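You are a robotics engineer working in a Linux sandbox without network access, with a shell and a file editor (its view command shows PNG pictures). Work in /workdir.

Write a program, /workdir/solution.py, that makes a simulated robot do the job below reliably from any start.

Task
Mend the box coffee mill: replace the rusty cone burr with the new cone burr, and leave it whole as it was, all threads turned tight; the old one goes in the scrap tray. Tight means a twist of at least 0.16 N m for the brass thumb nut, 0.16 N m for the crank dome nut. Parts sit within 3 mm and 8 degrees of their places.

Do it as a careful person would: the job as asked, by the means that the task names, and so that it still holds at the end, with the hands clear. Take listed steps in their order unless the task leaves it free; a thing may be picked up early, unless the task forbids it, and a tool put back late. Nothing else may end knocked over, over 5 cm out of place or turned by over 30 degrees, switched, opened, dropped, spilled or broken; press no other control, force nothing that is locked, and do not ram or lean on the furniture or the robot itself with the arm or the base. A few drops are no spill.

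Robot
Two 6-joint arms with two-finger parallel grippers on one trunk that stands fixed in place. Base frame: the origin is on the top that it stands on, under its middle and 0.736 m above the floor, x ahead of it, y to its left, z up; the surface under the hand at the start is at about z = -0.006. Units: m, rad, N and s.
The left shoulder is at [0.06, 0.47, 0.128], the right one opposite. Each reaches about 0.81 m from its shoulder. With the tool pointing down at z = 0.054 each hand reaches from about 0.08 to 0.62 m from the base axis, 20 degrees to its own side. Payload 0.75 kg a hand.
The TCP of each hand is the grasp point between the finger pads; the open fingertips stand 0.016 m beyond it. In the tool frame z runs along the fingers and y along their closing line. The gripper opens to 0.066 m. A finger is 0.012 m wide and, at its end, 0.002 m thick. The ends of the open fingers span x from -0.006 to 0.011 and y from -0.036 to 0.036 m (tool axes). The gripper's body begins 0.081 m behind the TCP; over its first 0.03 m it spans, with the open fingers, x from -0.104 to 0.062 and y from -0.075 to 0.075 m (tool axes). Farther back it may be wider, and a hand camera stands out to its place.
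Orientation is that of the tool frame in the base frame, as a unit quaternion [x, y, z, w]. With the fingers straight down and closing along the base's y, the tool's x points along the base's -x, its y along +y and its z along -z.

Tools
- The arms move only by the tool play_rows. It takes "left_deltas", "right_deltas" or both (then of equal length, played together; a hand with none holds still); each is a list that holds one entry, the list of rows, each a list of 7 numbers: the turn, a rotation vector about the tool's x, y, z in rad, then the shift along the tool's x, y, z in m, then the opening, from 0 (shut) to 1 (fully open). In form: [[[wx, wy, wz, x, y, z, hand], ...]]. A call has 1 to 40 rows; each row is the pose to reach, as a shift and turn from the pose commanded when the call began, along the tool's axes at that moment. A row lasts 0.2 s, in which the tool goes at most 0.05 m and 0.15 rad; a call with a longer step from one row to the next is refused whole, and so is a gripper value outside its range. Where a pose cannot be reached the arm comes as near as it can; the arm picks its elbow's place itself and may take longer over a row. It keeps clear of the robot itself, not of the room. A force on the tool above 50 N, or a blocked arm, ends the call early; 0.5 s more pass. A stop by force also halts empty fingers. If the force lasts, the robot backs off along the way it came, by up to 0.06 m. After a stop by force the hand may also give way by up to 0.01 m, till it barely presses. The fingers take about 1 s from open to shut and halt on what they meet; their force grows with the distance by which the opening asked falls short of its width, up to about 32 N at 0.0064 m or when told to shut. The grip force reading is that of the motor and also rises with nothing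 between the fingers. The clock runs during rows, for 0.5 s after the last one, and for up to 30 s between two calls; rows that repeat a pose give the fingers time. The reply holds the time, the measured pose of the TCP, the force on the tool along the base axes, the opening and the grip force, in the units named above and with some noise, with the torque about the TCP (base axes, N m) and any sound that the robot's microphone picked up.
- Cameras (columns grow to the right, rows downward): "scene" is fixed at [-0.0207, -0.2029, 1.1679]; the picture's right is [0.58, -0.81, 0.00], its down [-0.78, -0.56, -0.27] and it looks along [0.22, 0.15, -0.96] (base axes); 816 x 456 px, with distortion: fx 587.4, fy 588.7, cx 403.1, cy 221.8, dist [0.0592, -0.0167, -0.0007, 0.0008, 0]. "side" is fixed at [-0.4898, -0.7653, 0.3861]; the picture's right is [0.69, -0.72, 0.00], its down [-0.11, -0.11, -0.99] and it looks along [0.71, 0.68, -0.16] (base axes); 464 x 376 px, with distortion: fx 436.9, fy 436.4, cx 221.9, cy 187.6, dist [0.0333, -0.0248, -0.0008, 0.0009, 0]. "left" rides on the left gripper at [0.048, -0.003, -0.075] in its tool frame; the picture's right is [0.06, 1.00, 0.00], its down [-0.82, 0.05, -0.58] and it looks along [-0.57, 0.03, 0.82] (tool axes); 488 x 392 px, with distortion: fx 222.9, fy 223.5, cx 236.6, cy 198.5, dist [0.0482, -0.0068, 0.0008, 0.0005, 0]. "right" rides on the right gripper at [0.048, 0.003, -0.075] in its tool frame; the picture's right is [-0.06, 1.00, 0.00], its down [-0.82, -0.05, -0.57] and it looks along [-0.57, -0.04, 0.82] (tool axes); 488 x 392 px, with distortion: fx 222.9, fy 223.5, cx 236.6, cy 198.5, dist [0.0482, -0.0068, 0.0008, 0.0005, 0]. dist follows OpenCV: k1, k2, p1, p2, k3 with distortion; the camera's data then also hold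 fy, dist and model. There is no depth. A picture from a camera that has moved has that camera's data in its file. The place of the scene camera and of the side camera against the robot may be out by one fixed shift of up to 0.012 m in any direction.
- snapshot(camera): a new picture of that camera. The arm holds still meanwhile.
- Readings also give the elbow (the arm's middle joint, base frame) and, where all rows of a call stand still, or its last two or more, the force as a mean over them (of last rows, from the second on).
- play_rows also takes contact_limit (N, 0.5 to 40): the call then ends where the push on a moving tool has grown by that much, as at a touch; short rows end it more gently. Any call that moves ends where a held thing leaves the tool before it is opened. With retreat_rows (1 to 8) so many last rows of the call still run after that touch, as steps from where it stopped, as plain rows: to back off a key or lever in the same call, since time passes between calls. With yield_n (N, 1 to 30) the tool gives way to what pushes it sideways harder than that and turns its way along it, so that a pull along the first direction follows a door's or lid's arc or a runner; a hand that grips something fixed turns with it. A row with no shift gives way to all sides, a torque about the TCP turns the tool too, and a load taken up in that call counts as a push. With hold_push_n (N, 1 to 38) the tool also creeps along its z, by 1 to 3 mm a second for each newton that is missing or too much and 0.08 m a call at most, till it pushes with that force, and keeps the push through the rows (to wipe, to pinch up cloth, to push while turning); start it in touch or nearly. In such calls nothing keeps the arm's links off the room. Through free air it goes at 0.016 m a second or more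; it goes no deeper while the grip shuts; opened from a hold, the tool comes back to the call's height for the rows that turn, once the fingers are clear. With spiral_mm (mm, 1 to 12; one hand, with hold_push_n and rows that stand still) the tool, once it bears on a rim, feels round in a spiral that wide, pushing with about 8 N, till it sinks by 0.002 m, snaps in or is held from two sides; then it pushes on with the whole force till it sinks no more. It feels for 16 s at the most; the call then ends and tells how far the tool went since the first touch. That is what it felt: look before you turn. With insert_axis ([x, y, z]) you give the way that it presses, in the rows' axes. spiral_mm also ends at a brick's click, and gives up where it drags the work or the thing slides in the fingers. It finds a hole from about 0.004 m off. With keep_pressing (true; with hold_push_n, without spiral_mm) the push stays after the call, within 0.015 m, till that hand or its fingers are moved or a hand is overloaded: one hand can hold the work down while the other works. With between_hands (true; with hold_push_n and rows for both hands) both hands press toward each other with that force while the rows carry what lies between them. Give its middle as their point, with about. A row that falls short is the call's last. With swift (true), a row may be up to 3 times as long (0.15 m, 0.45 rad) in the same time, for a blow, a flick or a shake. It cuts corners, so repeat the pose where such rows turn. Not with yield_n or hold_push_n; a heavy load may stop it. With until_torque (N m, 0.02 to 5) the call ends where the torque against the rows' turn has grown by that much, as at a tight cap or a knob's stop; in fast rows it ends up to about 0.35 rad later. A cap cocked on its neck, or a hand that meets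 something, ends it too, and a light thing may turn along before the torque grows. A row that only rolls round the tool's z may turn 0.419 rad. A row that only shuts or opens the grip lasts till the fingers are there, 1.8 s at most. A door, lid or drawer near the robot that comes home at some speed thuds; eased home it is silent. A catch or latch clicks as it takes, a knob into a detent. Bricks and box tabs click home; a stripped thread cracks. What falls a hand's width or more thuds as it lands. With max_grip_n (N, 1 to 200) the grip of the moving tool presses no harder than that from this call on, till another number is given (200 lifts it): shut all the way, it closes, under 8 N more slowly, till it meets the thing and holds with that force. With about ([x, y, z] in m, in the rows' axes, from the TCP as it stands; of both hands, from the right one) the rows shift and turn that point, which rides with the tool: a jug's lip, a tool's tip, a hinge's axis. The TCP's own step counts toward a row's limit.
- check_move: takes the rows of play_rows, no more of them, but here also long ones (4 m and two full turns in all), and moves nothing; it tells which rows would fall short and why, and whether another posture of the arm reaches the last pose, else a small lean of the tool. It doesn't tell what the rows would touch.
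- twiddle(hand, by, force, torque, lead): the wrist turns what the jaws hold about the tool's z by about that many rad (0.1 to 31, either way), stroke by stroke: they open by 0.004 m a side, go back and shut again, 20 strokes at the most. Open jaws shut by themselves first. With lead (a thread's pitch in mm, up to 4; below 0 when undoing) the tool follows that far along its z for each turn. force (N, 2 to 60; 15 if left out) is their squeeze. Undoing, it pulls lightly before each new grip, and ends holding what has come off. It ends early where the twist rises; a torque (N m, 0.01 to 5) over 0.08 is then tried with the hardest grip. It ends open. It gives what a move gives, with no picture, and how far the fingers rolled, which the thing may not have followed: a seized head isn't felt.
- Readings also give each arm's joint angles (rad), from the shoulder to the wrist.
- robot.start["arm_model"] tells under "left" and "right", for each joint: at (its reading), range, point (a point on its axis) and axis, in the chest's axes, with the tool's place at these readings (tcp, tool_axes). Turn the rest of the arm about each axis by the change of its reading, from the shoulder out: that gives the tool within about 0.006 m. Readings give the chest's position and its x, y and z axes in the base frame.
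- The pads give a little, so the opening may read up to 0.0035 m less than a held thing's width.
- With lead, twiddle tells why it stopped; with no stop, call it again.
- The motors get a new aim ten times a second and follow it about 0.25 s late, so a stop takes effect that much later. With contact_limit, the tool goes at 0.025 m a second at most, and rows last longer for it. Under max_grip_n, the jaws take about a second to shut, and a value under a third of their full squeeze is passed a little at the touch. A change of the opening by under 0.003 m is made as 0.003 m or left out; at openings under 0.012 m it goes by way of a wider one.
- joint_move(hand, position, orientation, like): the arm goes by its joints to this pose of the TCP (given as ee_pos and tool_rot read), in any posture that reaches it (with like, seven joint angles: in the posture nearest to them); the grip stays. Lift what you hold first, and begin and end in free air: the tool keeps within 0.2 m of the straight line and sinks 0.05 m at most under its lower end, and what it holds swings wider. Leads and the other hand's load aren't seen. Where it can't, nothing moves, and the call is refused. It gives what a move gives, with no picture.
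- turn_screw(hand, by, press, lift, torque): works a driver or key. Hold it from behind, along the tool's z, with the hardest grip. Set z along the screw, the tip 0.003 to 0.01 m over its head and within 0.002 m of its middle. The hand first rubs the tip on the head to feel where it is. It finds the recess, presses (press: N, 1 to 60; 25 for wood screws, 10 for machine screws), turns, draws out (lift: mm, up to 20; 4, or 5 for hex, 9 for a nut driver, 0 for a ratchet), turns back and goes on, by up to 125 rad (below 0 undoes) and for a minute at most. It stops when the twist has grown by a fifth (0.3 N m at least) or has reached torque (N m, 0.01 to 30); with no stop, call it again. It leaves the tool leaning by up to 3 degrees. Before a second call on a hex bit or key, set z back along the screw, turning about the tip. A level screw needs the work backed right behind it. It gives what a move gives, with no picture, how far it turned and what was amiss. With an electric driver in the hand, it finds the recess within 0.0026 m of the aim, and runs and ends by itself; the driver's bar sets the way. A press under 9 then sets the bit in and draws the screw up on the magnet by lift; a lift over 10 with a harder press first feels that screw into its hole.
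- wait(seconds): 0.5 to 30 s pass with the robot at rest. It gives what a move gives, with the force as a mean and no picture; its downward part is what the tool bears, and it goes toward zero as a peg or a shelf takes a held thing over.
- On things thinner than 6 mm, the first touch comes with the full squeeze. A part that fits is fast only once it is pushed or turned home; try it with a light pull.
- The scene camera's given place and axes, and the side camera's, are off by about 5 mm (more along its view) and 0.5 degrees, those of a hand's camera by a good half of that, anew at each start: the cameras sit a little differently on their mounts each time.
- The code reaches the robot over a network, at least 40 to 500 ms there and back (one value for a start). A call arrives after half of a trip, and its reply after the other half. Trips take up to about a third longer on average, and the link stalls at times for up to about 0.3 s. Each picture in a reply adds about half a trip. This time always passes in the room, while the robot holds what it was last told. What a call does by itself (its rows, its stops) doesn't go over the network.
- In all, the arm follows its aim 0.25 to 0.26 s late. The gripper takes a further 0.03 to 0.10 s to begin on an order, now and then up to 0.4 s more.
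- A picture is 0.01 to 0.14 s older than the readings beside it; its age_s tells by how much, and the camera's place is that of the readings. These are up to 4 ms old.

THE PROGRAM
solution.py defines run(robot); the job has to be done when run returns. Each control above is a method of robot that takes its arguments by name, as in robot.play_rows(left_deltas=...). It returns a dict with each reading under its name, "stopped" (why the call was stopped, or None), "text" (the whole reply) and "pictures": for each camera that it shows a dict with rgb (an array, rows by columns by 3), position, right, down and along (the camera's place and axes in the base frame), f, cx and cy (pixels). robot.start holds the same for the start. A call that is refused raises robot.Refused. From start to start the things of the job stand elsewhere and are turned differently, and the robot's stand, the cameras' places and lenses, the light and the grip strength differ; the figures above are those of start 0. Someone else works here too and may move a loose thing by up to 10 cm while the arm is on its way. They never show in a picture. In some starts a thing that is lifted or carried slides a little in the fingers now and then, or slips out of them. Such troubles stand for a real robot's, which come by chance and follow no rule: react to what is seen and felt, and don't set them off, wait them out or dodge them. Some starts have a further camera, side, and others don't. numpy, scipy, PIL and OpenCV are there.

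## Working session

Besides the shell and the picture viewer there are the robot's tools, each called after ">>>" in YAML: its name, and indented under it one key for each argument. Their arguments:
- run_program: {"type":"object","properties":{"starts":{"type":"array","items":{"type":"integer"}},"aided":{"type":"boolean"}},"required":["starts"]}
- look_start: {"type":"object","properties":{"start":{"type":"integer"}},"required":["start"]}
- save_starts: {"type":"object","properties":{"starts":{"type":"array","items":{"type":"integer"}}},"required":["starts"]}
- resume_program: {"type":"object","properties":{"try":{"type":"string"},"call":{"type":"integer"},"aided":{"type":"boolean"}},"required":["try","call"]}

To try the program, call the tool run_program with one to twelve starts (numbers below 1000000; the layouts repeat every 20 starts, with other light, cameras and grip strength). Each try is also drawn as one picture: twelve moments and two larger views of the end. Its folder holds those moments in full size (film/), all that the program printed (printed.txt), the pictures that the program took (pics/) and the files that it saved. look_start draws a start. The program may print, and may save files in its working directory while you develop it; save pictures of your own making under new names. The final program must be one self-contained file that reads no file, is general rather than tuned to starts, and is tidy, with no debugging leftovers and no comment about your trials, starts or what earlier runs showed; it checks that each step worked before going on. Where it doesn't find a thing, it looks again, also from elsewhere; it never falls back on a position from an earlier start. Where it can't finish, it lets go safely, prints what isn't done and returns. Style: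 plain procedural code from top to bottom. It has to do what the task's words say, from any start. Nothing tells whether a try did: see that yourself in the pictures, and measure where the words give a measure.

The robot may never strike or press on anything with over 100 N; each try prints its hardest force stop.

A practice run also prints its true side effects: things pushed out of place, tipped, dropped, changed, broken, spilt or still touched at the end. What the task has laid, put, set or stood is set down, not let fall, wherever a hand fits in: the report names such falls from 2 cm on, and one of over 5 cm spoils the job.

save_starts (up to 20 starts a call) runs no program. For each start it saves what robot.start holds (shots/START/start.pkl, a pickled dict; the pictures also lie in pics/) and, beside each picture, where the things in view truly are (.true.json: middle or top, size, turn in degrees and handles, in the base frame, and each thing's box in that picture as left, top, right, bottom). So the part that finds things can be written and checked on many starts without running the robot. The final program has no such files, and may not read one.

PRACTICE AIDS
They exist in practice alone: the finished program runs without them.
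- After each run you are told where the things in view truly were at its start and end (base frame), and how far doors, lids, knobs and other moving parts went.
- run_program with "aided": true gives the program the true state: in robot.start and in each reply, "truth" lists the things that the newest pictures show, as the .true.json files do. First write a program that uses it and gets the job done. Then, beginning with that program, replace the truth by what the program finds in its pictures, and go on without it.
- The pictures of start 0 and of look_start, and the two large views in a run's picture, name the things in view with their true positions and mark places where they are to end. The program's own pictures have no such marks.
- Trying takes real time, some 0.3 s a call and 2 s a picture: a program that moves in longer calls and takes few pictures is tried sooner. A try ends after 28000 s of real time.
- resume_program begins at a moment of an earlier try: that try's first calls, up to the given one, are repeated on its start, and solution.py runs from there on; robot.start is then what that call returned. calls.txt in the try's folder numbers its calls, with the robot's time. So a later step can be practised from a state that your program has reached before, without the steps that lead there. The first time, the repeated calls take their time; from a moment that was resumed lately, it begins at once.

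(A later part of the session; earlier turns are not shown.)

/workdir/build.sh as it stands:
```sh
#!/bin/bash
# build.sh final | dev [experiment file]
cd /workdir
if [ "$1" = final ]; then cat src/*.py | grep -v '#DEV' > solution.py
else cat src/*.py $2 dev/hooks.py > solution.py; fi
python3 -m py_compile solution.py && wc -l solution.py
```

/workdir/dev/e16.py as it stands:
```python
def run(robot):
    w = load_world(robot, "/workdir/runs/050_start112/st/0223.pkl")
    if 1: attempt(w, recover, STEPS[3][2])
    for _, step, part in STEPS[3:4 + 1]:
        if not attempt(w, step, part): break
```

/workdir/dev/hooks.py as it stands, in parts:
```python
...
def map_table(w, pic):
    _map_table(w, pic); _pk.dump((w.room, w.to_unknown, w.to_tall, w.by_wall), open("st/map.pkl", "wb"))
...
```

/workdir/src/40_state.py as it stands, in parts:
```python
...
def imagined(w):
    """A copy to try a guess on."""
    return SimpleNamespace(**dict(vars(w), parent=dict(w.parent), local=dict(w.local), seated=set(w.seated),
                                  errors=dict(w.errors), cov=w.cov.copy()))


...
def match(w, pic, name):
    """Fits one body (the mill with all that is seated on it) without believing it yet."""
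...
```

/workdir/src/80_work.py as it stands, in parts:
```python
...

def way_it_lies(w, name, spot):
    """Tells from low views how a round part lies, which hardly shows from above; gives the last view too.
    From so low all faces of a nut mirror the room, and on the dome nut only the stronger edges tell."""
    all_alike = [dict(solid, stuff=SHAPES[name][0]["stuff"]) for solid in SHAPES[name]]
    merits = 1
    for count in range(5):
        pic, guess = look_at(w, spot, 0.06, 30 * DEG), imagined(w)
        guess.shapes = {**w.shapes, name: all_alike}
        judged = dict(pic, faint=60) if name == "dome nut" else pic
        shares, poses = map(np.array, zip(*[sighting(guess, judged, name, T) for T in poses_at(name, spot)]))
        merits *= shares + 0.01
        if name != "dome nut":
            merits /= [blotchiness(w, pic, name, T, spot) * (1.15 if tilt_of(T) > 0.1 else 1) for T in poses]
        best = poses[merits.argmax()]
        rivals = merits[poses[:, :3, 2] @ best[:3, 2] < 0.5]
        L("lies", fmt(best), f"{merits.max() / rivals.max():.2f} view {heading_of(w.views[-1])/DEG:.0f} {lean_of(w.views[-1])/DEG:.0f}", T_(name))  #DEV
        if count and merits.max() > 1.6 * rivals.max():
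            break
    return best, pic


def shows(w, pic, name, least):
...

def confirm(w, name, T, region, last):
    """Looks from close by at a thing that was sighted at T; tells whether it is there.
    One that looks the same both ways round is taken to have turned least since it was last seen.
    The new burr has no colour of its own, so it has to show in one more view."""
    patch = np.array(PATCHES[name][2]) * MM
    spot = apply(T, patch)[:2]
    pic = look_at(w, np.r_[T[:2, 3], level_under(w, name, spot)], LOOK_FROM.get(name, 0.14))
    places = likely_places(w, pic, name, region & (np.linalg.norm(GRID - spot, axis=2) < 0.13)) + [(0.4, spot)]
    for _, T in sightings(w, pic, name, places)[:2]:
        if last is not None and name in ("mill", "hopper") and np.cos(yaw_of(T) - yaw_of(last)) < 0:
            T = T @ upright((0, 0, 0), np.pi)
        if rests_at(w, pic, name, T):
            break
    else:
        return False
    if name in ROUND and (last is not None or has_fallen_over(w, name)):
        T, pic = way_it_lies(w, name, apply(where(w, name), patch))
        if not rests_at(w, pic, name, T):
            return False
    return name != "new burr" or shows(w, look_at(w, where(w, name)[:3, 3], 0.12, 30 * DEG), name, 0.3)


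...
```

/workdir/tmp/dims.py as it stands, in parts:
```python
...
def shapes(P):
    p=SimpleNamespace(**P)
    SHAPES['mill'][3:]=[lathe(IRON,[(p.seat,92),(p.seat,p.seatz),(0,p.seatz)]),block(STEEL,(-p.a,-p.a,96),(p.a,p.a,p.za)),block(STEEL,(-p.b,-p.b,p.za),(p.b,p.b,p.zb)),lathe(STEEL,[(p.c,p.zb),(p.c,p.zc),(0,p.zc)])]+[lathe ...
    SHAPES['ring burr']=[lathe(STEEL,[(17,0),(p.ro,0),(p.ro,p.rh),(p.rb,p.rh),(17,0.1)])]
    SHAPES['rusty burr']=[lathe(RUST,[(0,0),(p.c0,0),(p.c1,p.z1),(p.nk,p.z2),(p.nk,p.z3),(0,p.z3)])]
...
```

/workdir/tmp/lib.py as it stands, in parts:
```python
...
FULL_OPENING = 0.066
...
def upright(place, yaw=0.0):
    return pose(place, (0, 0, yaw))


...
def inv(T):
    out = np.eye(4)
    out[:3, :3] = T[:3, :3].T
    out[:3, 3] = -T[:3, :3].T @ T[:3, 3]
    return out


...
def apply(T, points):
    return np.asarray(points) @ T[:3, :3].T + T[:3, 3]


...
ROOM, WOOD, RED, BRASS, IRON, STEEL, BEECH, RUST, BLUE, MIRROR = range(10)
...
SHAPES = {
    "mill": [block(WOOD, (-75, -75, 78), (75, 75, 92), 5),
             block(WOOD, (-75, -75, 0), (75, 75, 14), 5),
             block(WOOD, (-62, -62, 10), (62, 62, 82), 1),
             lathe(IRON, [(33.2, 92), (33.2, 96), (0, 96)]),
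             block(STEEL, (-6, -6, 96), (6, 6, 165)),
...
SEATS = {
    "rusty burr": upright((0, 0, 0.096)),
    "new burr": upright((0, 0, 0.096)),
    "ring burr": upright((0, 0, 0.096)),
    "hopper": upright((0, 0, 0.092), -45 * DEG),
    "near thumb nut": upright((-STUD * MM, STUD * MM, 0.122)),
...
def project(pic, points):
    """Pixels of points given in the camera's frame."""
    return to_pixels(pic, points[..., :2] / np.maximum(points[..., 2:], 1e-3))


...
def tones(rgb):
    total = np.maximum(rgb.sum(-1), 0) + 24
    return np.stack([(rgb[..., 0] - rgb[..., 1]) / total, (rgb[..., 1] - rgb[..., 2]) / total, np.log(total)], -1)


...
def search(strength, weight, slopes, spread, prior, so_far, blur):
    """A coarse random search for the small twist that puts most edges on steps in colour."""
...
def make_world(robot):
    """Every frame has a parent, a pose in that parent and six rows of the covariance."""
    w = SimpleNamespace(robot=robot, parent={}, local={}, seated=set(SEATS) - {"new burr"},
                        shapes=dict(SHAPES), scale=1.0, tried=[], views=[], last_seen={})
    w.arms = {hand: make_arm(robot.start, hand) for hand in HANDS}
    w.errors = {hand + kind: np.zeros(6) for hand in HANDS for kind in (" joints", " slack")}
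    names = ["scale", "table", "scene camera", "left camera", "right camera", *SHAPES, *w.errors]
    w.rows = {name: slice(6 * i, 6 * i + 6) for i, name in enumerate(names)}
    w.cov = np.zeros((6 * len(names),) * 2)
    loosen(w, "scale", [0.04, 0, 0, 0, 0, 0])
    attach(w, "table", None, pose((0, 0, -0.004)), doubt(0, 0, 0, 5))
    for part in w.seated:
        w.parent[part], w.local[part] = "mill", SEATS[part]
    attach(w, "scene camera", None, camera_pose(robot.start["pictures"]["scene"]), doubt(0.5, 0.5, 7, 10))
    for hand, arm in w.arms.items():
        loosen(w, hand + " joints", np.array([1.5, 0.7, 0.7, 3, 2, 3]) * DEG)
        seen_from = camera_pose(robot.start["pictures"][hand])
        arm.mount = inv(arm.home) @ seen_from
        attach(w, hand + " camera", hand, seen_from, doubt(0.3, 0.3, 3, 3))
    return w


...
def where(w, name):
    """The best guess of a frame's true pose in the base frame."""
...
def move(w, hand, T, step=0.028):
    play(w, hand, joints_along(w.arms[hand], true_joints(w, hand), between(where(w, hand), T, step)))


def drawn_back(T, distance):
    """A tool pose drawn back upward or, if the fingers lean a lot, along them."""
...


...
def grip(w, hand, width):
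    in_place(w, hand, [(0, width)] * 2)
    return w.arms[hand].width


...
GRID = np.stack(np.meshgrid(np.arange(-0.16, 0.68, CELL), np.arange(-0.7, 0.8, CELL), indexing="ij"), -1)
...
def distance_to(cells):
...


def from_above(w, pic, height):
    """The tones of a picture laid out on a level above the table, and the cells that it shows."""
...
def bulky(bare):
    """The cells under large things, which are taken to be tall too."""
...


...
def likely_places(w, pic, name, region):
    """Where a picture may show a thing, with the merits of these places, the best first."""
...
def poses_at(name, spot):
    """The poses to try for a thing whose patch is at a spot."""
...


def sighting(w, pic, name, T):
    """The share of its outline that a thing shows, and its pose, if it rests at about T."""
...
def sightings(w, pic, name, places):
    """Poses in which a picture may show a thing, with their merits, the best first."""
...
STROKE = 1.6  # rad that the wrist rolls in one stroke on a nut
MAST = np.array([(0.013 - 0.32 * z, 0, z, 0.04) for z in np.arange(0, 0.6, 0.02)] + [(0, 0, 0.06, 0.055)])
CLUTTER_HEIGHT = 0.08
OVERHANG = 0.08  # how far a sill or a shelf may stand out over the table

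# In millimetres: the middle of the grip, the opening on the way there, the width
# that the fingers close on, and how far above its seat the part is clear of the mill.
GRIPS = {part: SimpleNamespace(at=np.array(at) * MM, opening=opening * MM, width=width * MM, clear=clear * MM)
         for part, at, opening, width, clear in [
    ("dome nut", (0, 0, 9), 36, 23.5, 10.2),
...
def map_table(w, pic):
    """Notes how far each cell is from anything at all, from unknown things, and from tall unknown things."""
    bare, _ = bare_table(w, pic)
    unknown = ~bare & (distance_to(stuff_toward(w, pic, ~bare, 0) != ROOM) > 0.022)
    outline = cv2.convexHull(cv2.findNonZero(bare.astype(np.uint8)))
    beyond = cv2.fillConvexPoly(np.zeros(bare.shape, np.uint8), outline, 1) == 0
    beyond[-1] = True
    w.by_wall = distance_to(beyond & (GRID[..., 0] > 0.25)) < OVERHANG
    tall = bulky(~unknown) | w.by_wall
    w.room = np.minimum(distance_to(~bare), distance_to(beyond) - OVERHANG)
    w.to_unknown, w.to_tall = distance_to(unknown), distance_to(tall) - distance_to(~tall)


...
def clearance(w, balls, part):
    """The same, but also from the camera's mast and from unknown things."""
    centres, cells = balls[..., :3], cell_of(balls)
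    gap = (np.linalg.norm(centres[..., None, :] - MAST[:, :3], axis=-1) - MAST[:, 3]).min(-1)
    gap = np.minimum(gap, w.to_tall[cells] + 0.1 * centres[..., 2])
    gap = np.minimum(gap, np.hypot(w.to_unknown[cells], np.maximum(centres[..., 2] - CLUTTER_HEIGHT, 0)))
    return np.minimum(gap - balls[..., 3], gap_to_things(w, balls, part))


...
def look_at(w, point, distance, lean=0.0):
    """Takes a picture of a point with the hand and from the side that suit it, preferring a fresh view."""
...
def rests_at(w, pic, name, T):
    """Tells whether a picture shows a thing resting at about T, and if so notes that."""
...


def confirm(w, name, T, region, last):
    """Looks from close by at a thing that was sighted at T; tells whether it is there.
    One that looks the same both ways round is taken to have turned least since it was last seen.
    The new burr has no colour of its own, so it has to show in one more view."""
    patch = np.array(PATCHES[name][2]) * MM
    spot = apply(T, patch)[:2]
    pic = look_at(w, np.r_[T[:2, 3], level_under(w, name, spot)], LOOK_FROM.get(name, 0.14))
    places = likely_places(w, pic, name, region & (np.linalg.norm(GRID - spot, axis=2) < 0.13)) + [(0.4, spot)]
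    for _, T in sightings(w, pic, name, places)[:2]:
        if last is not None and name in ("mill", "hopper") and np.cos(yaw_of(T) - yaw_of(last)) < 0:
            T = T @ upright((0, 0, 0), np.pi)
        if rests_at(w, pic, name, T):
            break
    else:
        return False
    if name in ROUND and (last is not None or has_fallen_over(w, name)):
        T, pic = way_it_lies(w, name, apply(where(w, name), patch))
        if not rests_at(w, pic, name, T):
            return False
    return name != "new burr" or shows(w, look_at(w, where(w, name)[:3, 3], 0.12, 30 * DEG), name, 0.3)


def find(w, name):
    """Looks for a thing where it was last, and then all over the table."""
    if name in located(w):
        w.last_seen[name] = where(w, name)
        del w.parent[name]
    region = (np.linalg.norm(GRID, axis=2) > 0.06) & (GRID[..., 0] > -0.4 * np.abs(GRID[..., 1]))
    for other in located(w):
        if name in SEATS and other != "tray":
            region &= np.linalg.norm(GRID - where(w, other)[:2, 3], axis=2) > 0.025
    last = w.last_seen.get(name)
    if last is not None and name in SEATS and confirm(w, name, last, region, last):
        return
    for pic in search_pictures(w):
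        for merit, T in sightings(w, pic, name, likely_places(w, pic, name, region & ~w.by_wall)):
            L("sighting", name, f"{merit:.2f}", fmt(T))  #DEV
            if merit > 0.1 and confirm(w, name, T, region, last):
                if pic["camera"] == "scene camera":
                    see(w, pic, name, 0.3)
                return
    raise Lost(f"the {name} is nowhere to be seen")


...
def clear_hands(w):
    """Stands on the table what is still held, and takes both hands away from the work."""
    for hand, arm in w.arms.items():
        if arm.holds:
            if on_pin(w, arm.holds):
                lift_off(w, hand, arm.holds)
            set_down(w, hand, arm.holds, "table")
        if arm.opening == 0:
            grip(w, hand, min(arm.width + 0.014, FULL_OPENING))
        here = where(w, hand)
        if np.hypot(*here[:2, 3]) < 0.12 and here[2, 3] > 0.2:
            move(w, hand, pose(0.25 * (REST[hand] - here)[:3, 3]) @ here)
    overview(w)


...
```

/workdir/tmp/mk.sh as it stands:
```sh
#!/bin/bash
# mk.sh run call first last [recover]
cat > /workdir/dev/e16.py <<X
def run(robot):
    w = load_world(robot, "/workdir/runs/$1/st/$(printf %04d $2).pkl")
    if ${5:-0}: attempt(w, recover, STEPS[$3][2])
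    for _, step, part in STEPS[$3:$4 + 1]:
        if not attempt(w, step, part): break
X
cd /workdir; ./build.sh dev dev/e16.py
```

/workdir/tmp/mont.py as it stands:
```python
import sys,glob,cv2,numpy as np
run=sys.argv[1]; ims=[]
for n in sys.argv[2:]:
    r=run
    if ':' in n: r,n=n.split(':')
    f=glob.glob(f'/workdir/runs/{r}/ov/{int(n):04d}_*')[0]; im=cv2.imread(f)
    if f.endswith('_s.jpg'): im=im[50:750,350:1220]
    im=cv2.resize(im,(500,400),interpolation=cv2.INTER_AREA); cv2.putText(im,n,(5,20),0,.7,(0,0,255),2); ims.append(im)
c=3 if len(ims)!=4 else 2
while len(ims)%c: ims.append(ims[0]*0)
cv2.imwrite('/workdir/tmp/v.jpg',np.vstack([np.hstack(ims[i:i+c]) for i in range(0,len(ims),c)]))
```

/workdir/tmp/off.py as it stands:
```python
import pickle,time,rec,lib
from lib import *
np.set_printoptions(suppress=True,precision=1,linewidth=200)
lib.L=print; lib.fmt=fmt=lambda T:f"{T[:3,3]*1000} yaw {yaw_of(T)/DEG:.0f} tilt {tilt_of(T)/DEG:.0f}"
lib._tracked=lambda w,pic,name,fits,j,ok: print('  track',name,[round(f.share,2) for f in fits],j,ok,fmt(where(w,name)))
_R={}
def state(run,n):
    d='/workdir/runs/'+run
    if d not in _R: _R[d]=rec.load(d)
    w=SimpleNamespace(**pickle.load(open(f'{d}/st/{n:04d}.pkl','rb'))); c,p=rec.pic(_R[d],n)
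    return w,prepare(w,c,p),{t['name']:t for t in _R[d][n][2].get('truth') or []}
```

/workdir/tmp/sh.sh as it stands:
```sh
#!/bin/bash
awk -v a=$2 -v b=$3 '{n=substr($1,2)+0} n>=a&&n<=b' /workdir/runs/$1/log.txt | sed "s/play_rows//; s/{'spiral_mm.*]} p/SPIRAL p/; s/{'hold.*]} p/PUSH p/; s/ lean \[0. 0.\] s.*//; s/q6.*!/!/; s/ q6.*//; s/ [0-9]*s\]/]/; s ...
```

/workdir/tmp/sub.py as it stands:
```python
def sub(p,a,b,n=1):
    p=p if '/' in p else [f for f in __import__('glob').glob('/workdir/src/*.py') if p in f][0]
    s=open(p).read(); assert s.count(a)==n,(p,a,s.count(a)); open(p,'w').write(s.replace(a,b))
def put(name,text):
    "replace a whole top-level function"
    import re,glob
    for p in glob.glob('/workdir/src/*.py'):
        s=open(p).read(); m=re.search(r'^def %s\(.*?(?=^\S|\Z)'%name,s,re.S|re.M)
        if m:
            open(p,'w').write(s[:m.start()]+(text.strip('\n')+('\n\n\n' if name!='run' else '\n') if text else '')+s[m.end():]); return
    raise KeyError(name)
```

View /workdir/tmp/v.jpg

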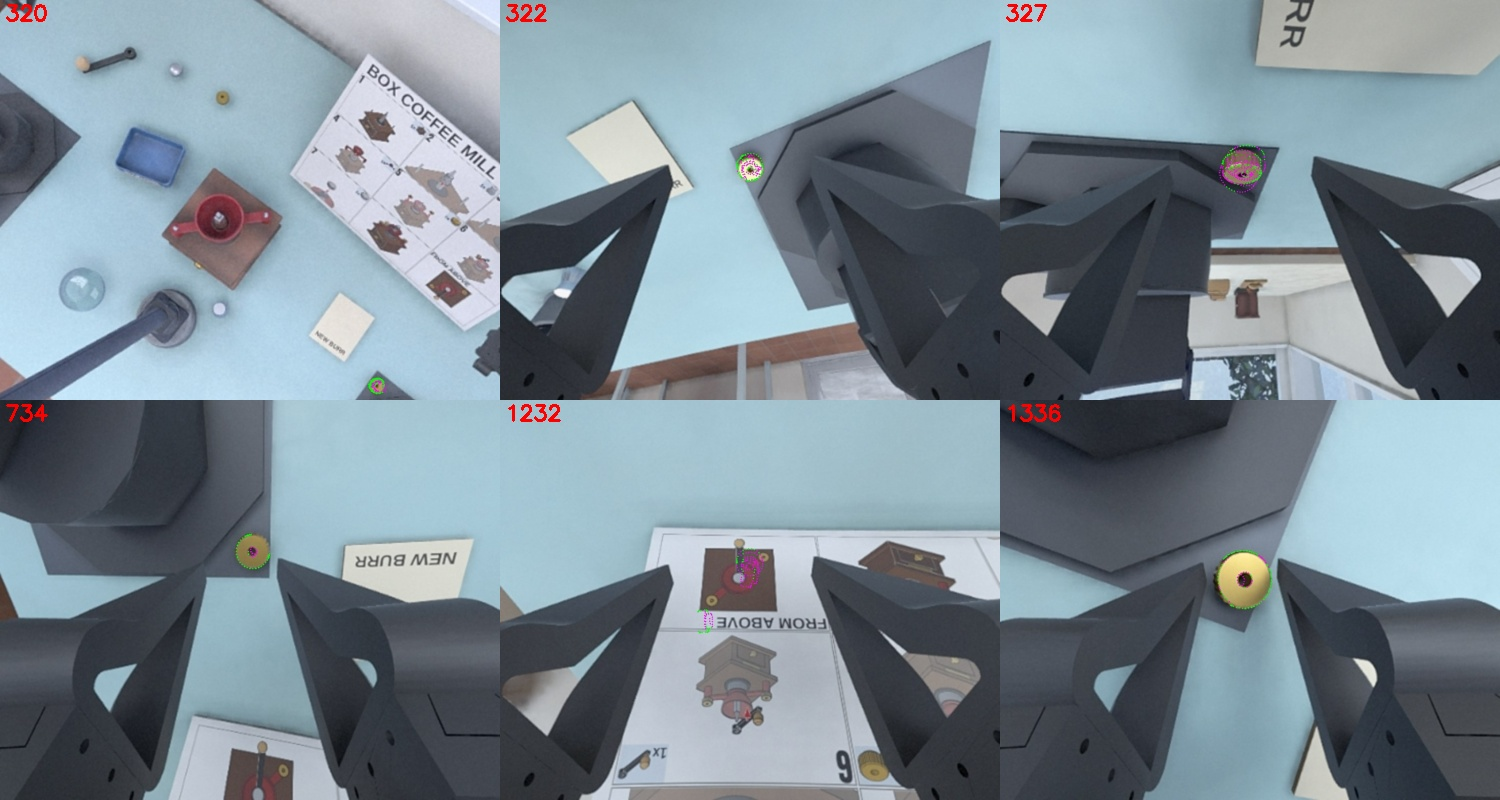

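```bash
cd /workdir/tmp; grep -n "by_wall\|MAST" ../src/*.py ../dev/hooks.py | cut -c1-150; cat > ed.py <<'X'
from sub import *
sub('70_', '''MAST = np.array([(0.013 - 0.32 * z, 0, z, 0.04) for z in np.arange(0, 0.6, 0.02)] + [(0, 0, 0.06, 0.055)])
CLUTTER_HEIGHT = 0.08
OVERHANG = 0.08  # how far a sill or a shelf may stand out over the table
''', '''CLUTTER_HEIGHT = 0.08
OVERHANG = 0.08  # how far a sill or a shelf may stand out over the table

# Balls (centre, radius) that cover the camera's mast, its foot and the feet of the arms.
BODY = np.array([(0.013 - 0.32 * z, 0, z, 0.04) for z in np.arange(0, 0.6, 0.02)] + [(0, 0, 0.06, 0.055)]
                + [(0.06, y, z, 0.06) for y in (-0.47, 0.47) for z in (0.05, 0.1, 0.15)])
''')
sub('70_', "but also from the camera's mast and from", "but also from the robot's body and from")
sub('70_', "MAST[:, :3], axis=-1) - MAST[:, 3]", "BODY[:, :3], axis=-1) - BODY[:, 3]")
sub('70_', '''    w.by_wall = distance_to(beyond & (GRID[..., 0] > 0.25)) < OVERHANG
    tall = bulky(~unknown) | w.by_wall
''', '''    by_wall = distance_to(beyond & (GRID[..., 0] > 0.25)) < OVERHANG
    tall = bulky(~unknown) | by_wall
    w.taken = bulky(~(unknown & from_above(w, pic, 0)[1])) | by_wall
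''')
sub('70_', '''    """Notes how far each cell is from anything at all, from unknown things, and from tall unknown things."""''',
 '''    """Notes which cells are seen to be taken by large things, and how far each cell
    is from anything at all, from unknown things, and from tall unknown things."""''')
sub('80_', '''    places = likely_places(w, pic, name, region & (np.linalg.norm(GRID - spot, axis=2) < 0.13)) + [(0.4, spot)]
''', '''    places = likely_places(w, pic, name, region & (np.linalg.norm(GRID - spot, axis=2) < 0.13)) + [(0.4, spot)]
''')
sub('80_', '''            if merit > 0.1 and confirm(w, name, T, region, last):''', '''            if merit > 0.1 and confirm(w, name, T, free, last):''')
sub('80_', '''        for merit, T in sightings(w, pic, name, likely_places(w, pic, name, region & ~w.by_wall)):''',
 '''        free = region & (~w.taken | (name not in SEATS))
        for merit, T in sightings(w, pic, name, likely_places(w, pic, name, free)):''')
sub('80_', '''        if not rests_at(w, pic, name, T):
            return False
''', '''        if not (rests_at(w, pic, name, T) or rests_at(w, look_at(w, T[:3, 3], 0.1), name, T)):
            return False
''')
sub('90_', '''    for hand, arm in w.arms.items():
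        if arm.holds:
            w.put_back''', '''    for hand, arm in w.arms.items():
        if arm.opening == 0 and not arm.holds:
            grip(w, hand, min(arm.width + 0.014, FULL_OPENING))
        if where(w, hand)[2, 3] < 0.06:
            move(w, hand, drawn_back(where(w, hand), 0.06))
        if arm.holds:
            w.put_back''')
sub('90_', '''        if arm.opening == 0:
            grip(w, hand, min(arm.width + 0.014, FULL_OPENING))
        here''', '''        here''')
X
python3 ed.py; sed -i 's/by_wall/taken/g' ../dev/hooks.py; cat ../src/*.py > lib.py; cat > t.py <<'X'
from off import *
import glob,os
ims=[]
for run in ['052_start132','052_start121','052_start129','052_start125','052_start126','052_start127','052_start131','052_start137','050_start119','050_start118','050_start116','050_start115']:
    n=320 if run.endswith('132') else [int(os.path.basename(f)[:4]) for f in sorted(glob.glob(f'/workdir/runs/{run}/ov/*_s.jpg'))][9]
    w,pic,_=state(run,n); map_table(w,pic)
    uv=project(pic,apply(inv(where(w,pic['camera'])),np.dstack([GRID,0*GRID[...,0]]))).astype(np.float32)
    im=cv2.remap(pic['rgb'],uv,None,1)[...,::-1].copy(); im[w.taken]=im[w.taken]*(0.6,0.6,1)
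    ims.append(cv2.resize(im[::-1,::-1],None,fx=.55,fy=.55)); import off; off._R.clear()
cv2.imwrite('v.jpg',np.vstack([np.hstack(ims[i:i+3]) for i in range(0,12,3)]))
X
OMP_NUM_THREADS=1 python3 t.py
```

```text
../src/70_plan.py:6:MAST = np.array([(0.013 - 0.32 * z, 0, z, 0.04) for z in np.arange(0, 0.6, 0.02)] + [(0, 0, 0.06, 0.055)])
../src/70_plan.py:81:    w.by_wall = distance_to(beyond & (GRID[..., 0] > 0.25)) < OVERHANG
../src/70_plan.py:82:    tall = bulky(~unknown) | w.by_wall
../src/70_plan.py:104:    gap = (np.linalg.norm(centres[..., None, :] - MAST[:, :3], axis=-1) - MAST[:, 3]).min(-1)
../src/80_work.py:152:        for merit, T in sightings(w, pic, name, likely_places(w, pic, name, region & ~w.by_wall)):
../dev/hooks.py:51:    _pk.dump({k: v for k, v in vars(w).items() if k not in ("robot", "room", "to_unknown", "to_tall", "by_wall")}, open(f"st/{_D.n:
../dev/hooks.py:70:    if _os.path.exists(m): w.room, w.to_unknown, w.to_tall, w.by_wall = (*_pk.load(open(m, "rb")), GRID[..., 0] > 0.6)[:4]; _pk.dum
../dev/hooks.py:75:    _map_table(w, pic); _pk.dump((w.room, w.to_unknown, w.to_tall, w.by_wall), open("st/map.pkl", "wb"))
```

View /workdir/tmp/v.jpg

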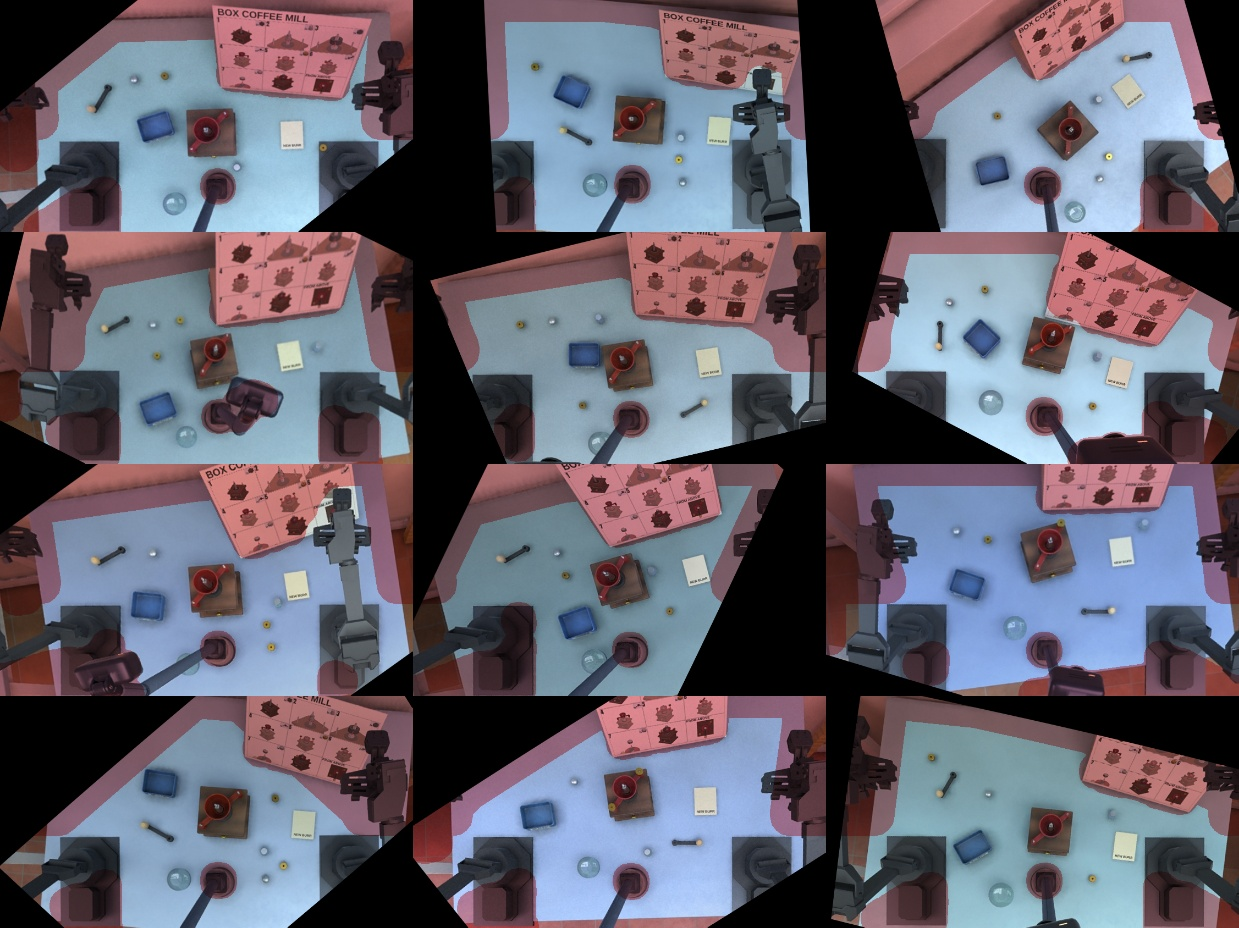

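```bash
cd /workdir/tmp; cat > ed.py <<'X'
from sub import *
sub('70_', '''    by_wall = distance_to(beyond & (GRID[..., 0] > 0.25)) < OVERHANG
    tall = bulky(~unknown) | by_wall
    w.taken = bulky(~(unknown & from_above(w, pic, 0)[1])) | by_wall
''', '''    w.by_wall = distance_to(beyond & (GRID[..., 0] > 0.25)) < OVERHANG
    w.covered = distance_to(~bulky(~unknown | ~from_above(w, pic, 0)[1] | (GRID[..., 0] < 0.15))) > 0.012
    tall = bulky(~unknown) | w.by_wall
''')
sub('70_', '''Notes which cells are seen to be taken by large things, and how far each cell
    is from''', '''Notes which cells lie by a wall or are seen to be covered by something large, and how far
    each cell is from''')
sub('80_', "free = region & (~w.taken | (name not in SEATS))", "free = region & ~w.by_wall & ~(w.covered & (name in SEATS))")
sub('/workdir/dev/hooks.py', '"taken")', '"by_wall", "covered")')
X
python3 ed.py; sed -i 's/w\.taken/w.by_wall/g' ../dev/hooks.py; cat ../src/*.py > lib.py; cd ..; tmp/sh.sh 052_start132 306 315 | cut -c1-100; ls runs/052_start132/st | sed -n '/031/p'
```

```text
[306] . r 2 [ 0. -1. 0.9 1. -1. -12.8] p [246.7 -33.9 160.9] F [0.3, 1.0, -6.1] Tz 0.03 w 0.0245
[307] guess r mill OK 0.48 chi 0.3 [188.9 17.7 0.1] yaw 2.0 lean [0.2 0.1] s 1.043 
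[307] see r mill OK 0.48 chi 1.4 [189.4 17.9 -0.3] yaw 2.0
[308] . r 2 [-0.8 0.7 -0.8 -0.7 -2.2 -0.9] p [247.5 -32.4 173.2] F [-4.4, -10.0, -5.3] Tz -0.04 w 0.
[309] guess r mill OK 0.46 chi 0.1 [189.5 17.7 -0.6] yaw 2.0 lean [0.1 0.1] s 1.043 
[309] see r mill OK 0.47 chi 0.7 [189.7 18. -0.3] yaw 2.0
[309] >> set_down right far thumb nut table
[310] . r 22 [ -0.1 -1. 0.8 -68.2 263.5 55.5] p [213.4 -67.7 263.5] F [-2.2, -6.2, -4.1] Tz 0.04 w 0
[310] TROUBLE the far thumb nut has slipped out of the fingers ['attempt', 'put_aside', 'set_down', 
[310] >> recover far thumb nut
[310] >> clear_hands
[311] . r 2 [0. 0. 0. 0. 0. 0.] p [213.4 -67.7 263.5] F [-1.7, -4.8, -3.7] Tz 0.04 w 0.014
[312] . r 30 [ 0.2 4.8 138.1 293.3 243. -58.9] p [ 243.8 -448.5 323.1] F [4.5, 0.0, 5.7] Tz 0.04 w 0
[313] >> find_again mill
[314] . l 23 [ 1.5 -0. 80.3 59.3 -409.9 52.7] p [188.4 33.1 265.8] F [-3.2, 11.1, -5.4] Tz 0.01 w 0.
[315] see l mill OK 0.57 chi 1.4 [189.8 18.3 -0.3] yaw 1.9
[315] >> find_again far thumb nut
[315] >> find far thumb nut
[315] >> confirm far thumb nut
0313.pkl
0315.pkl
0318.pkl
1031.pkl
```

```bash
cd /workdir; tmp/mk.sh 052_start132 313 12 12 1
```

```text
2035 solution.py
```

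>>> resume_program:
  try: "052_start132"
  call: 313

```text
start 132: the program ran to its end; ended at 8100 s after 1722 calls; force stops 0; side effects: none; picture: runs/056_start132/film.png
truly, at the start (base frame, m): new cone burr middle [0.074, -0.067, 0.015], turned 143.0 degrees; ring burr middle [0.191, 0.015, 0.11], turned -88.0 degrees; bean hopper middle [0.191, 0.015, 0.129], turned -43.0 degrees; mill crank middle [0.143, 0.014, 0.192], turned -178.0 degrees; brass thumb nut middle [0.134, 0.069, 0.133], turned -88.0 degrees; brass thumb nut middle [0.247, -0.038, 0.133], turned -88.0 degrees; crank dome nut middle [0.191, 0.015, 0.194], turned -88.0 degrees; rusty cone burr middle [0.191, 0.015, 0.115], turned -88.0 degrees; scrap top [0.218, 0.223, 0.003], turned -73.0 degrees; scrap tray middle [0.218, 0.223, 0.013], turned -73.0 degrees; box coffee mill middle [0.191, 0.015, 0.097], turned -88.0 degrees; coffee mill leaflet middle [0.444, -0.235, 0.138], turned -95.0 degrees; box mill drawer middle [0.176, 0.015, 0.029], slid to 0.0 (shut 0.0, open 0.078); burr card middle [0.188, -0.265, 0.001], turned -88.0 degrees; water flask middle [-0.053, 0.149, 0.04], turned -97.0 degrees
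truly, at the end (base frame, m): new cone burr middle [0.074, -0.067, 0.015], turned 143.0 degrees; ring burr middle [0.19, 0.018, 0.11], turned -88.0 degrees; bean hopper middle [0.191, 0.017, 0.129], turned -42.0 degrees; mill crank middle [0.32, 0.424, 0.019], turned 149.0 degrees; brass thumb nut middle [0.403, 0.194, 0.006], turned 124.0 degrees; brass thumb nut middle [0.249, -0.036, 0.133], turned -72.0 degrees; crank dome nut middle [0.39, 0.305, 0.009], turned -86.0 degrees; rusty cone burr middle [0.191, 0.017, 0.115], turned -87.0 degrees; scrap top [0.218, 0.223, 0.003], turned -73.0 degrees; box coffee mill middle [0.192, 0.017, 0.097], turned -87.0 degrees; box mill drawer middle [0.176, 0.016, 0.029], slid to 0.0 (shut 0.0, open 0.078); burr card middle [0.19, -0.265, 0.001], turned -88.0 degrees; coffee mill leaflet middle [0.444, -0.235, 0.138], turned -95.0 degrees; scrap tray middle [0.218, 0.223, 0.013], turned -73.0 degrees; water flask middle [-0.053, 0.149, 0.04], turned -97.0 degrees
truly, parts that move: box mill drawer slides from 0 (shut) to 78 (open) mm: 0 at the start, 0 to 0 on the way, 0 at the end
Trouble: the far thumb nut is nowhere to be seen
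Trouble: the far thumb nut is nowhere to be seen
Trouble: the far thumb nut is nowhere to be seen
Trouble: the far thumb nut is nowhere to be seen
Trouble: the far thumb nut is nowhere to be seen
Trouble: the far thumb nut is nowhere to be seen
Trouble: the far thumb nut is nowhere to be seen
Trouble: the far thumb nut is nowhere to be seen
Trouble: the right arm cannot get there
Trouble: the far thumb nut is nowhere to be seen
Trouble: the far thumb nut is nowhere to be seen
```

```bash
cd /workdir; tmp/sh.sh 056_start132 1 40 | grep "see\|lies" | cut -c1-100; grep "see . far thumb nut" runs/056_start132/log.txt | grep "14[0-9]\.[0-9]* *-37" | awk '{print $8,$9}' | sort | uniq -c | tr '\n' ' '; grep "plan\|TROUBLE.*arm" runs/056_start132/log.txt | cut -c1-160
```

```text
[3] see l mill OK 0.58 chi 1.5 [190. 18.3 -0.3] yaw 1.8
[6] see r far thumb nut NO 0.30 chi 2.0 [211.8 -77.2 12.6] yaw 166.1 lean [13.8 55.6] 
[10] see r far thumb nut OK 0.55 chi 0.6 [ 148.1 -382.6 11.8] yaw -149.0 lean [-29.5 49.1] 
[13] lies [ 142.3 -373. -0.1] yaw 0.0 lean [0. 0.] 1.77 view -80 30 []
[15] lies [ 142.3 -373.1 -0.3] yaw 0.0 lean [0. 0.] 3.00 view -80 30 []
[15] see r far thumb nut NO 0.36 chi 0.2 [ 142.3 -373.1 -0.3] yaw 0.0 lean [0. 0.] 
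[18] see r far thumb nut NO 0.21 chi 0.2 [ 142.3 -373.1 -0.3] yaw 0.0 lean [0. 0.] 
[28] see r far thumb nut OK 0.58 chi 0.2 [ 148.8 -367. 12.8] yaw -30.1 lean [-28.7 -49.6] 
[31] lies [ 142.4 -373.6 -0.5] yaw 0.0 lean [0. 0.] 1.72 view -80 30 []
[33] lies [ 142.2 -373.6 -0.3] yaw 0.0 lean [0. 0.] 3.20 view -80 30 []
[33] see r far thumb nut NO 0.36 chi 0.5 [ 142.2 -373.6 -0.3] yaw 0.0 lean [0. 0.] 
[36] see r far thumb nut NO 0.23 chi 0.1 [ 142.2 -373.6 -0.3] yaw 0.0 lean [0. 0.] 
[39] see r far thumb nut NO 0.19 chi 0.6 [ 109.3 -640.5 12.6] yaw -86.1 lean [-57.2 -3.9] 
[39] see r far thumb nut NO 0.10 chi 0.8 [ -15.5 -694.2 12.6] yaw 55.8 lean [ 47.4 -32.2] 
      6 NO 0.20      13 NO 0.21      20 NO 0.22      19 NO 0.23      17 NO 0.24       8 NO 0.25       5 NO 0.26       1 NO 0.27       1 NO 0.32       4 NO 0.33       8 NO 0.34      19 NO 0.35      18 NO 0.36      13 NO 0.37      20 NO 0.38       5 NO 0.39       1 NO 0.40       1 OK 0.35       1 OK 0.40       1 OK 0.41       1 OK 0.43       1 OK 0.57       1 OK 0.60       1 OK 0.63       1 OK 0.64       1 OK 0.66       2 OK 0.69       2 OK 0.70       3 OK 0.71       8 OK 0.72       6 OK 0.73       5 OK 0.74       5 OK 0.75       1 OK 0.76       2 OK 0.77       1 OK 0.79 [1205 5962s] plan far thumb nut table right cost 37.5 other inf heading 74 lean 18 (array([ 0.9, -0.2,  2.6,  0. ,  1.1, -0.5]), np.float64(0.0))
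[1210 5985s] TROUBLE the right arm cannot get there ['attempt', 'screw_on', 'pick_up', 'pick_up', 'reach_for', 'close_in', 'move', 'play', 'send']
[1646 7901s] plan far thumb nut table right cost 40.3 other inf heading 59 lean 18 (array([ 0.9, -0.2,  2.6,  0. ,  1.1, -0.2]), np.float64(0.0))
[1666 7943s] plan far thumb nut mill right cost 9.5 other 22.3 heading 135 lean 0 (array([ 1.7,  0. ,  2.3, -0. ,  0.8, -0.6]), np.float64(0.0))
```

```bash
cd /workdir; python3 tmp/mont.py 056_start132 10 18 36; cd tmp; cat > t.py <<'X'
from off import *
name='far thumb nut'
for n in (10,13,15,18,33,36):
    w,pic,_=state('056_start132',n); out=[]
    for alike in (0,1):
        v=imagined(w)
        if alike: v.shapes={**w.shapes,name:[dict(s,stuff=MIRROR) for s in SHAPES[name]]}
        out.append(round(sighting(v,pic,name,upright((0.1423,-0.3731,0)))[0],2))
    c=project(pic,apply(inv(where(w,pic['camera'])),np.array([0.1423+0.007,-0.3731,0.014]))).astype(int)
    print(n,out,pic['rgb'][c[1],c[0]],np.round(tones(pic['soft'][c[1],c[0]]),2).tolist())
X
OMP_NUM_THREADS=1 python3 t.py
```

```text
10 [np.float64(0.31), np.float64(0.67)] [232 228 153] [0.009999999776482582, 0.11999999731779099, 6.460000038146973]
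13 [np.float64(0.38), np.float64(0.52)] [113 102  59] [0.03999999910593033, 0.14000000059604645, 5.699999809265137]
15 [np.float64(0.35), np.float64(0.49)] [108  97  56] [0.03999999910593033, 0.14000000059604645, 5.650000095367432]
18 [np.float64(0.2), np.float64(0.64)] [248 243 159] [0.009999999776482582, 0.11999999731779099, 6.510000228881836]
33 [np.float64(0.35), np.float64(0.49)] [107  96  54] [0.03999999910593033, 0.15000000596046448, 5.630000114440918]
36 [np.float64(0.23), np.float64(0.64)] [230 226 148] [0.009999999776482582, 0.11999999731779099, 6.440000057220459]
```

View /workdir/tmp/v.jpg

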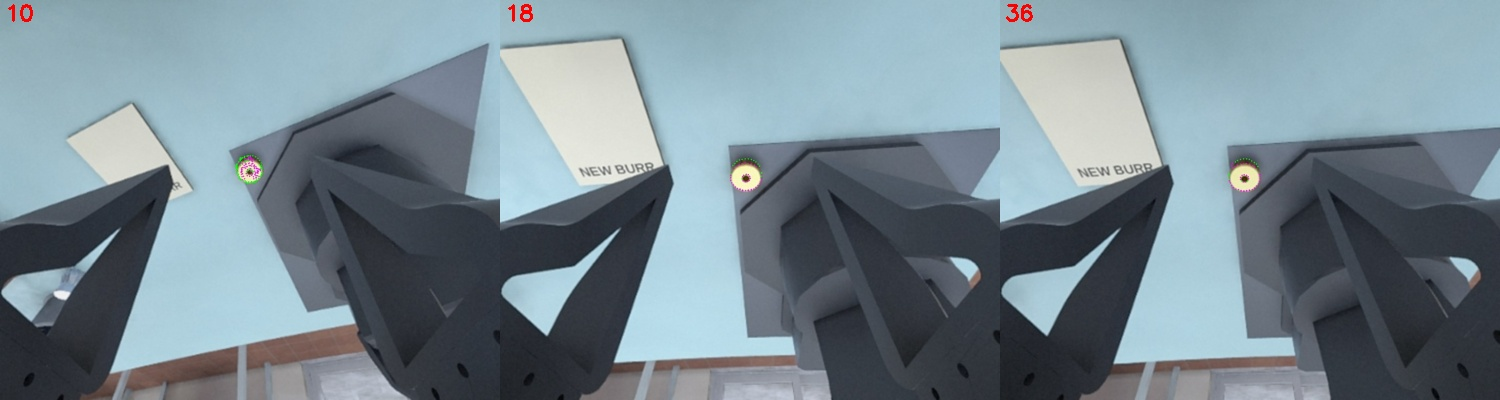

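```bash
cd /workdir/tmp; cat > t.py <<'X'
import glob,re,os,off
from off import *
for d in sorted(glob.glob('/workdir/runs/0[45]*')):
    if not os.path.exists(d+'/log.txt') or '056' in d: continue
    L_=open(d+'/log.txt').read().splitlines(); run=os.path.basename(d); done=[]
    for a,b in zip(L_,L_[1:]):
        m=re.match(r'\[(\d+) .*see . (.* nut) (OK|NO) (\S+) chi \S+ +\[ *(\S+) +(\S+)',b)
        if '] lies' in a and m:
            n,name=int(m[1]),m[2]; xy=np.array([float(m[5]),float(m[6])])/1000
            if any(np.linalg.norm(xy-o)<.004 for o in done) or name=='dome nut': continue
            done.append(xy)
            try:
                w,pic,_=state(run,n); w.shapes={**w.shapes,name:[dict(s,stuff=MIRROR) for s in SHAPES[name]]}
                al=max(sighting(w,pic,name,T)[0] for T in poses_at(name,xy))
            except Exception as e: al=-1
            print(run,n,name[:4],m[3],m[4],'alike %.2f'%al,xy*1000)
    off._R.clear()
X
OMP_NUM_THREADS=1 python3 t.py
```

```text
(no output)
```

```bash
cd /workdir/tmp; grep -A1 "\] lies" ../runs/052_start132/log.txt | sed -n 4,6p | cut -c1-130; sed -i 's/m=re.match(r.\\\[(\\d+) .\*see . (.\* nut) (OK|NO) (/m=re.match(r'"'"'\\[(\\d+) .*see . (.* nut) (OK|NO) +(/' t.py; grep "m=re" t.py; OMP_NUM_THREADS=1 python3 t.py
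```

```text
[327 812s] see r far thumb nut NO  0.35 chi 0.3  [ 142.2 -373.4   -0.3] yaw 0.0 lean [0. 0.]  
--
[341 878s] lies [ 142.  -373.1   -0.2] yaw 0.0 lean [0. 0.] 1.44 view -60 30 []
        m=re.match(r'\[(\d+) .*see . (.* nut) (OK|NO) +(\S+) chi \S+ +\[ *(\S+) +(\S+)',b)
041_start41 30 near OK 0.58 alike 0.70 [-59.6 282. ]
041_start41 60 near NO 0.03 alike 0.01 [130.4 214.9]
041_start41 70 near OK 0.50 alike 0.67 [101.1 150.7]
041_start41 100 near OK 0.59 alike 0.72 [  98.7 -232.3]
041_start41 132 near OK 0.53 alike 0.64 [ 111.1 -137.1]
042_start40 39 near OK 0.62 alike 0.77 [285.5 229.3]
042_start40 81 near OK 0.72 alike 0.78 [365.6 137.3]
042_start40 114 near OK 0.59 alike 0.76 [302.2 180.9]
042_start40 145 near OK 0.75 alike 0.76 [303.5 257.3]
042_start40 172 near OK 0.72 alike 0.77 [350.7 132.8]
042_start40 201 near OK 0.67 alike 0.80 [ -14.1 -251.7]
043_start41 19 near NO 0.14 alike 0.24 [ 247.6 -110.7]
043_start41 37 near OK 0.58 alike 0.70 [-59.3 282. ]
043_start41 66 near NO 0.15 alike 0.12 [467.9 287.4]
043_start41 76 near OK 0.56 alike 0.67 [455.7 212.5]
045_start75 522 near OK 0.63 alike 0.77 [445.  354.6]
045_start77 657 far  OK 0.51 alike 0.78 [147.7 -91.5]
045_start77 694 far  OK 0.63 alike 0.69 [  18.8 -187.2]
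045_start77 729 far  OK 0.64 alike 0.79 [ 143.8 -151.4]
046_start80 627 far  OK 0.46 alike 0.57 [356.  -11.8]
046_start83 529 near OK 0.60 alike 0.73 [357.4  97.3]
046_start85 651 far  OK 0.63 alike 0.74 [480.2 137.9]
046_start86 580 near OK 0.65 alike 0.80 [ 60.8 119.2]
049_start80 19 far  OK 0.54 alike 0.66 [355.9 -11.9]
050_start112 230 near OK 0.45 alike 0.77 [228.9 161.9]
050_start112 263 near OK 0.57 alike 0.56 [198.  129.5]
050_start116 629 near OK 0.65 alike 0.82 [166.8  90.7]
051_start112 18 near OK 0.78 alike 0.62 [219.6 164.1]
051_start112 55 near NO 0.30 alike 0.57 [208.1 148.7]
051_start112 99 near NO 0.22 alike 0.54 [380.9 147.1]
051_start112 146 near OK 0.57 alike 0.61 [439.9 363.8]
051_start112 206 near OK 0.60 alike 0.73 [368.4 211.4]
052_start132 327 far  NO 0.35 alike 0.48 [ 142.2 -373.4]
052_start132 379 far  NO 0.05 alike 0.23 [ 362.2 -345. ]
```

```bash
cd /workdir/tmp; cat > ed.py <<'X'
from sub import *
sub('80_', '''def way_it_lies(w, name, spot):
    """Tells from low views how a round part lies, which hardly shows from above; gives the last view too.
''', '''def see_how_it_lies(w, name, spot):
    """Finds from low views how a round part lies, which hardly shows from above; tells whether it is there.
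''')
sub('80_', '''            break
    return best, pic
''', '''            break
    w.shapes[name] = all_alike
    there = rests_at(w, pic, name, best)
    w.shapes[name] = SHAPES[name]
    return there
''')
sub('80_', '''        T, pic = way_it_lies(w, name, apply(where(w, name), patch))
        if not (rests_at(w, pic, name, T) or rests_at(w, look_at(w, T[:3, 3], 0.1), name, T)):
            return False
''', '''        if not see_how_it_lies(w, name, apply(where(w, name), patch)):
            return False
''')
import re
p='/workdir/src/80_work.py'; s=open(p).read()
m=re.search(r'^def see_how_it_lies\(.*?(?=^\S)',s,re.S|re.M); f=m[0]; s=s.replace(f,''); s=s.replace('def confirm(',f+'def confirm('); open(p,'w').write(s)
X
python3 ed.py; cd ..; ./build.sh dev; rm -rf tmp/src_057; cp -r src tmp/src_057; df -h /workdir | tail -1
```

```text
2032 solution.py
/dev/vda        252G   21G   61G  26% /
```

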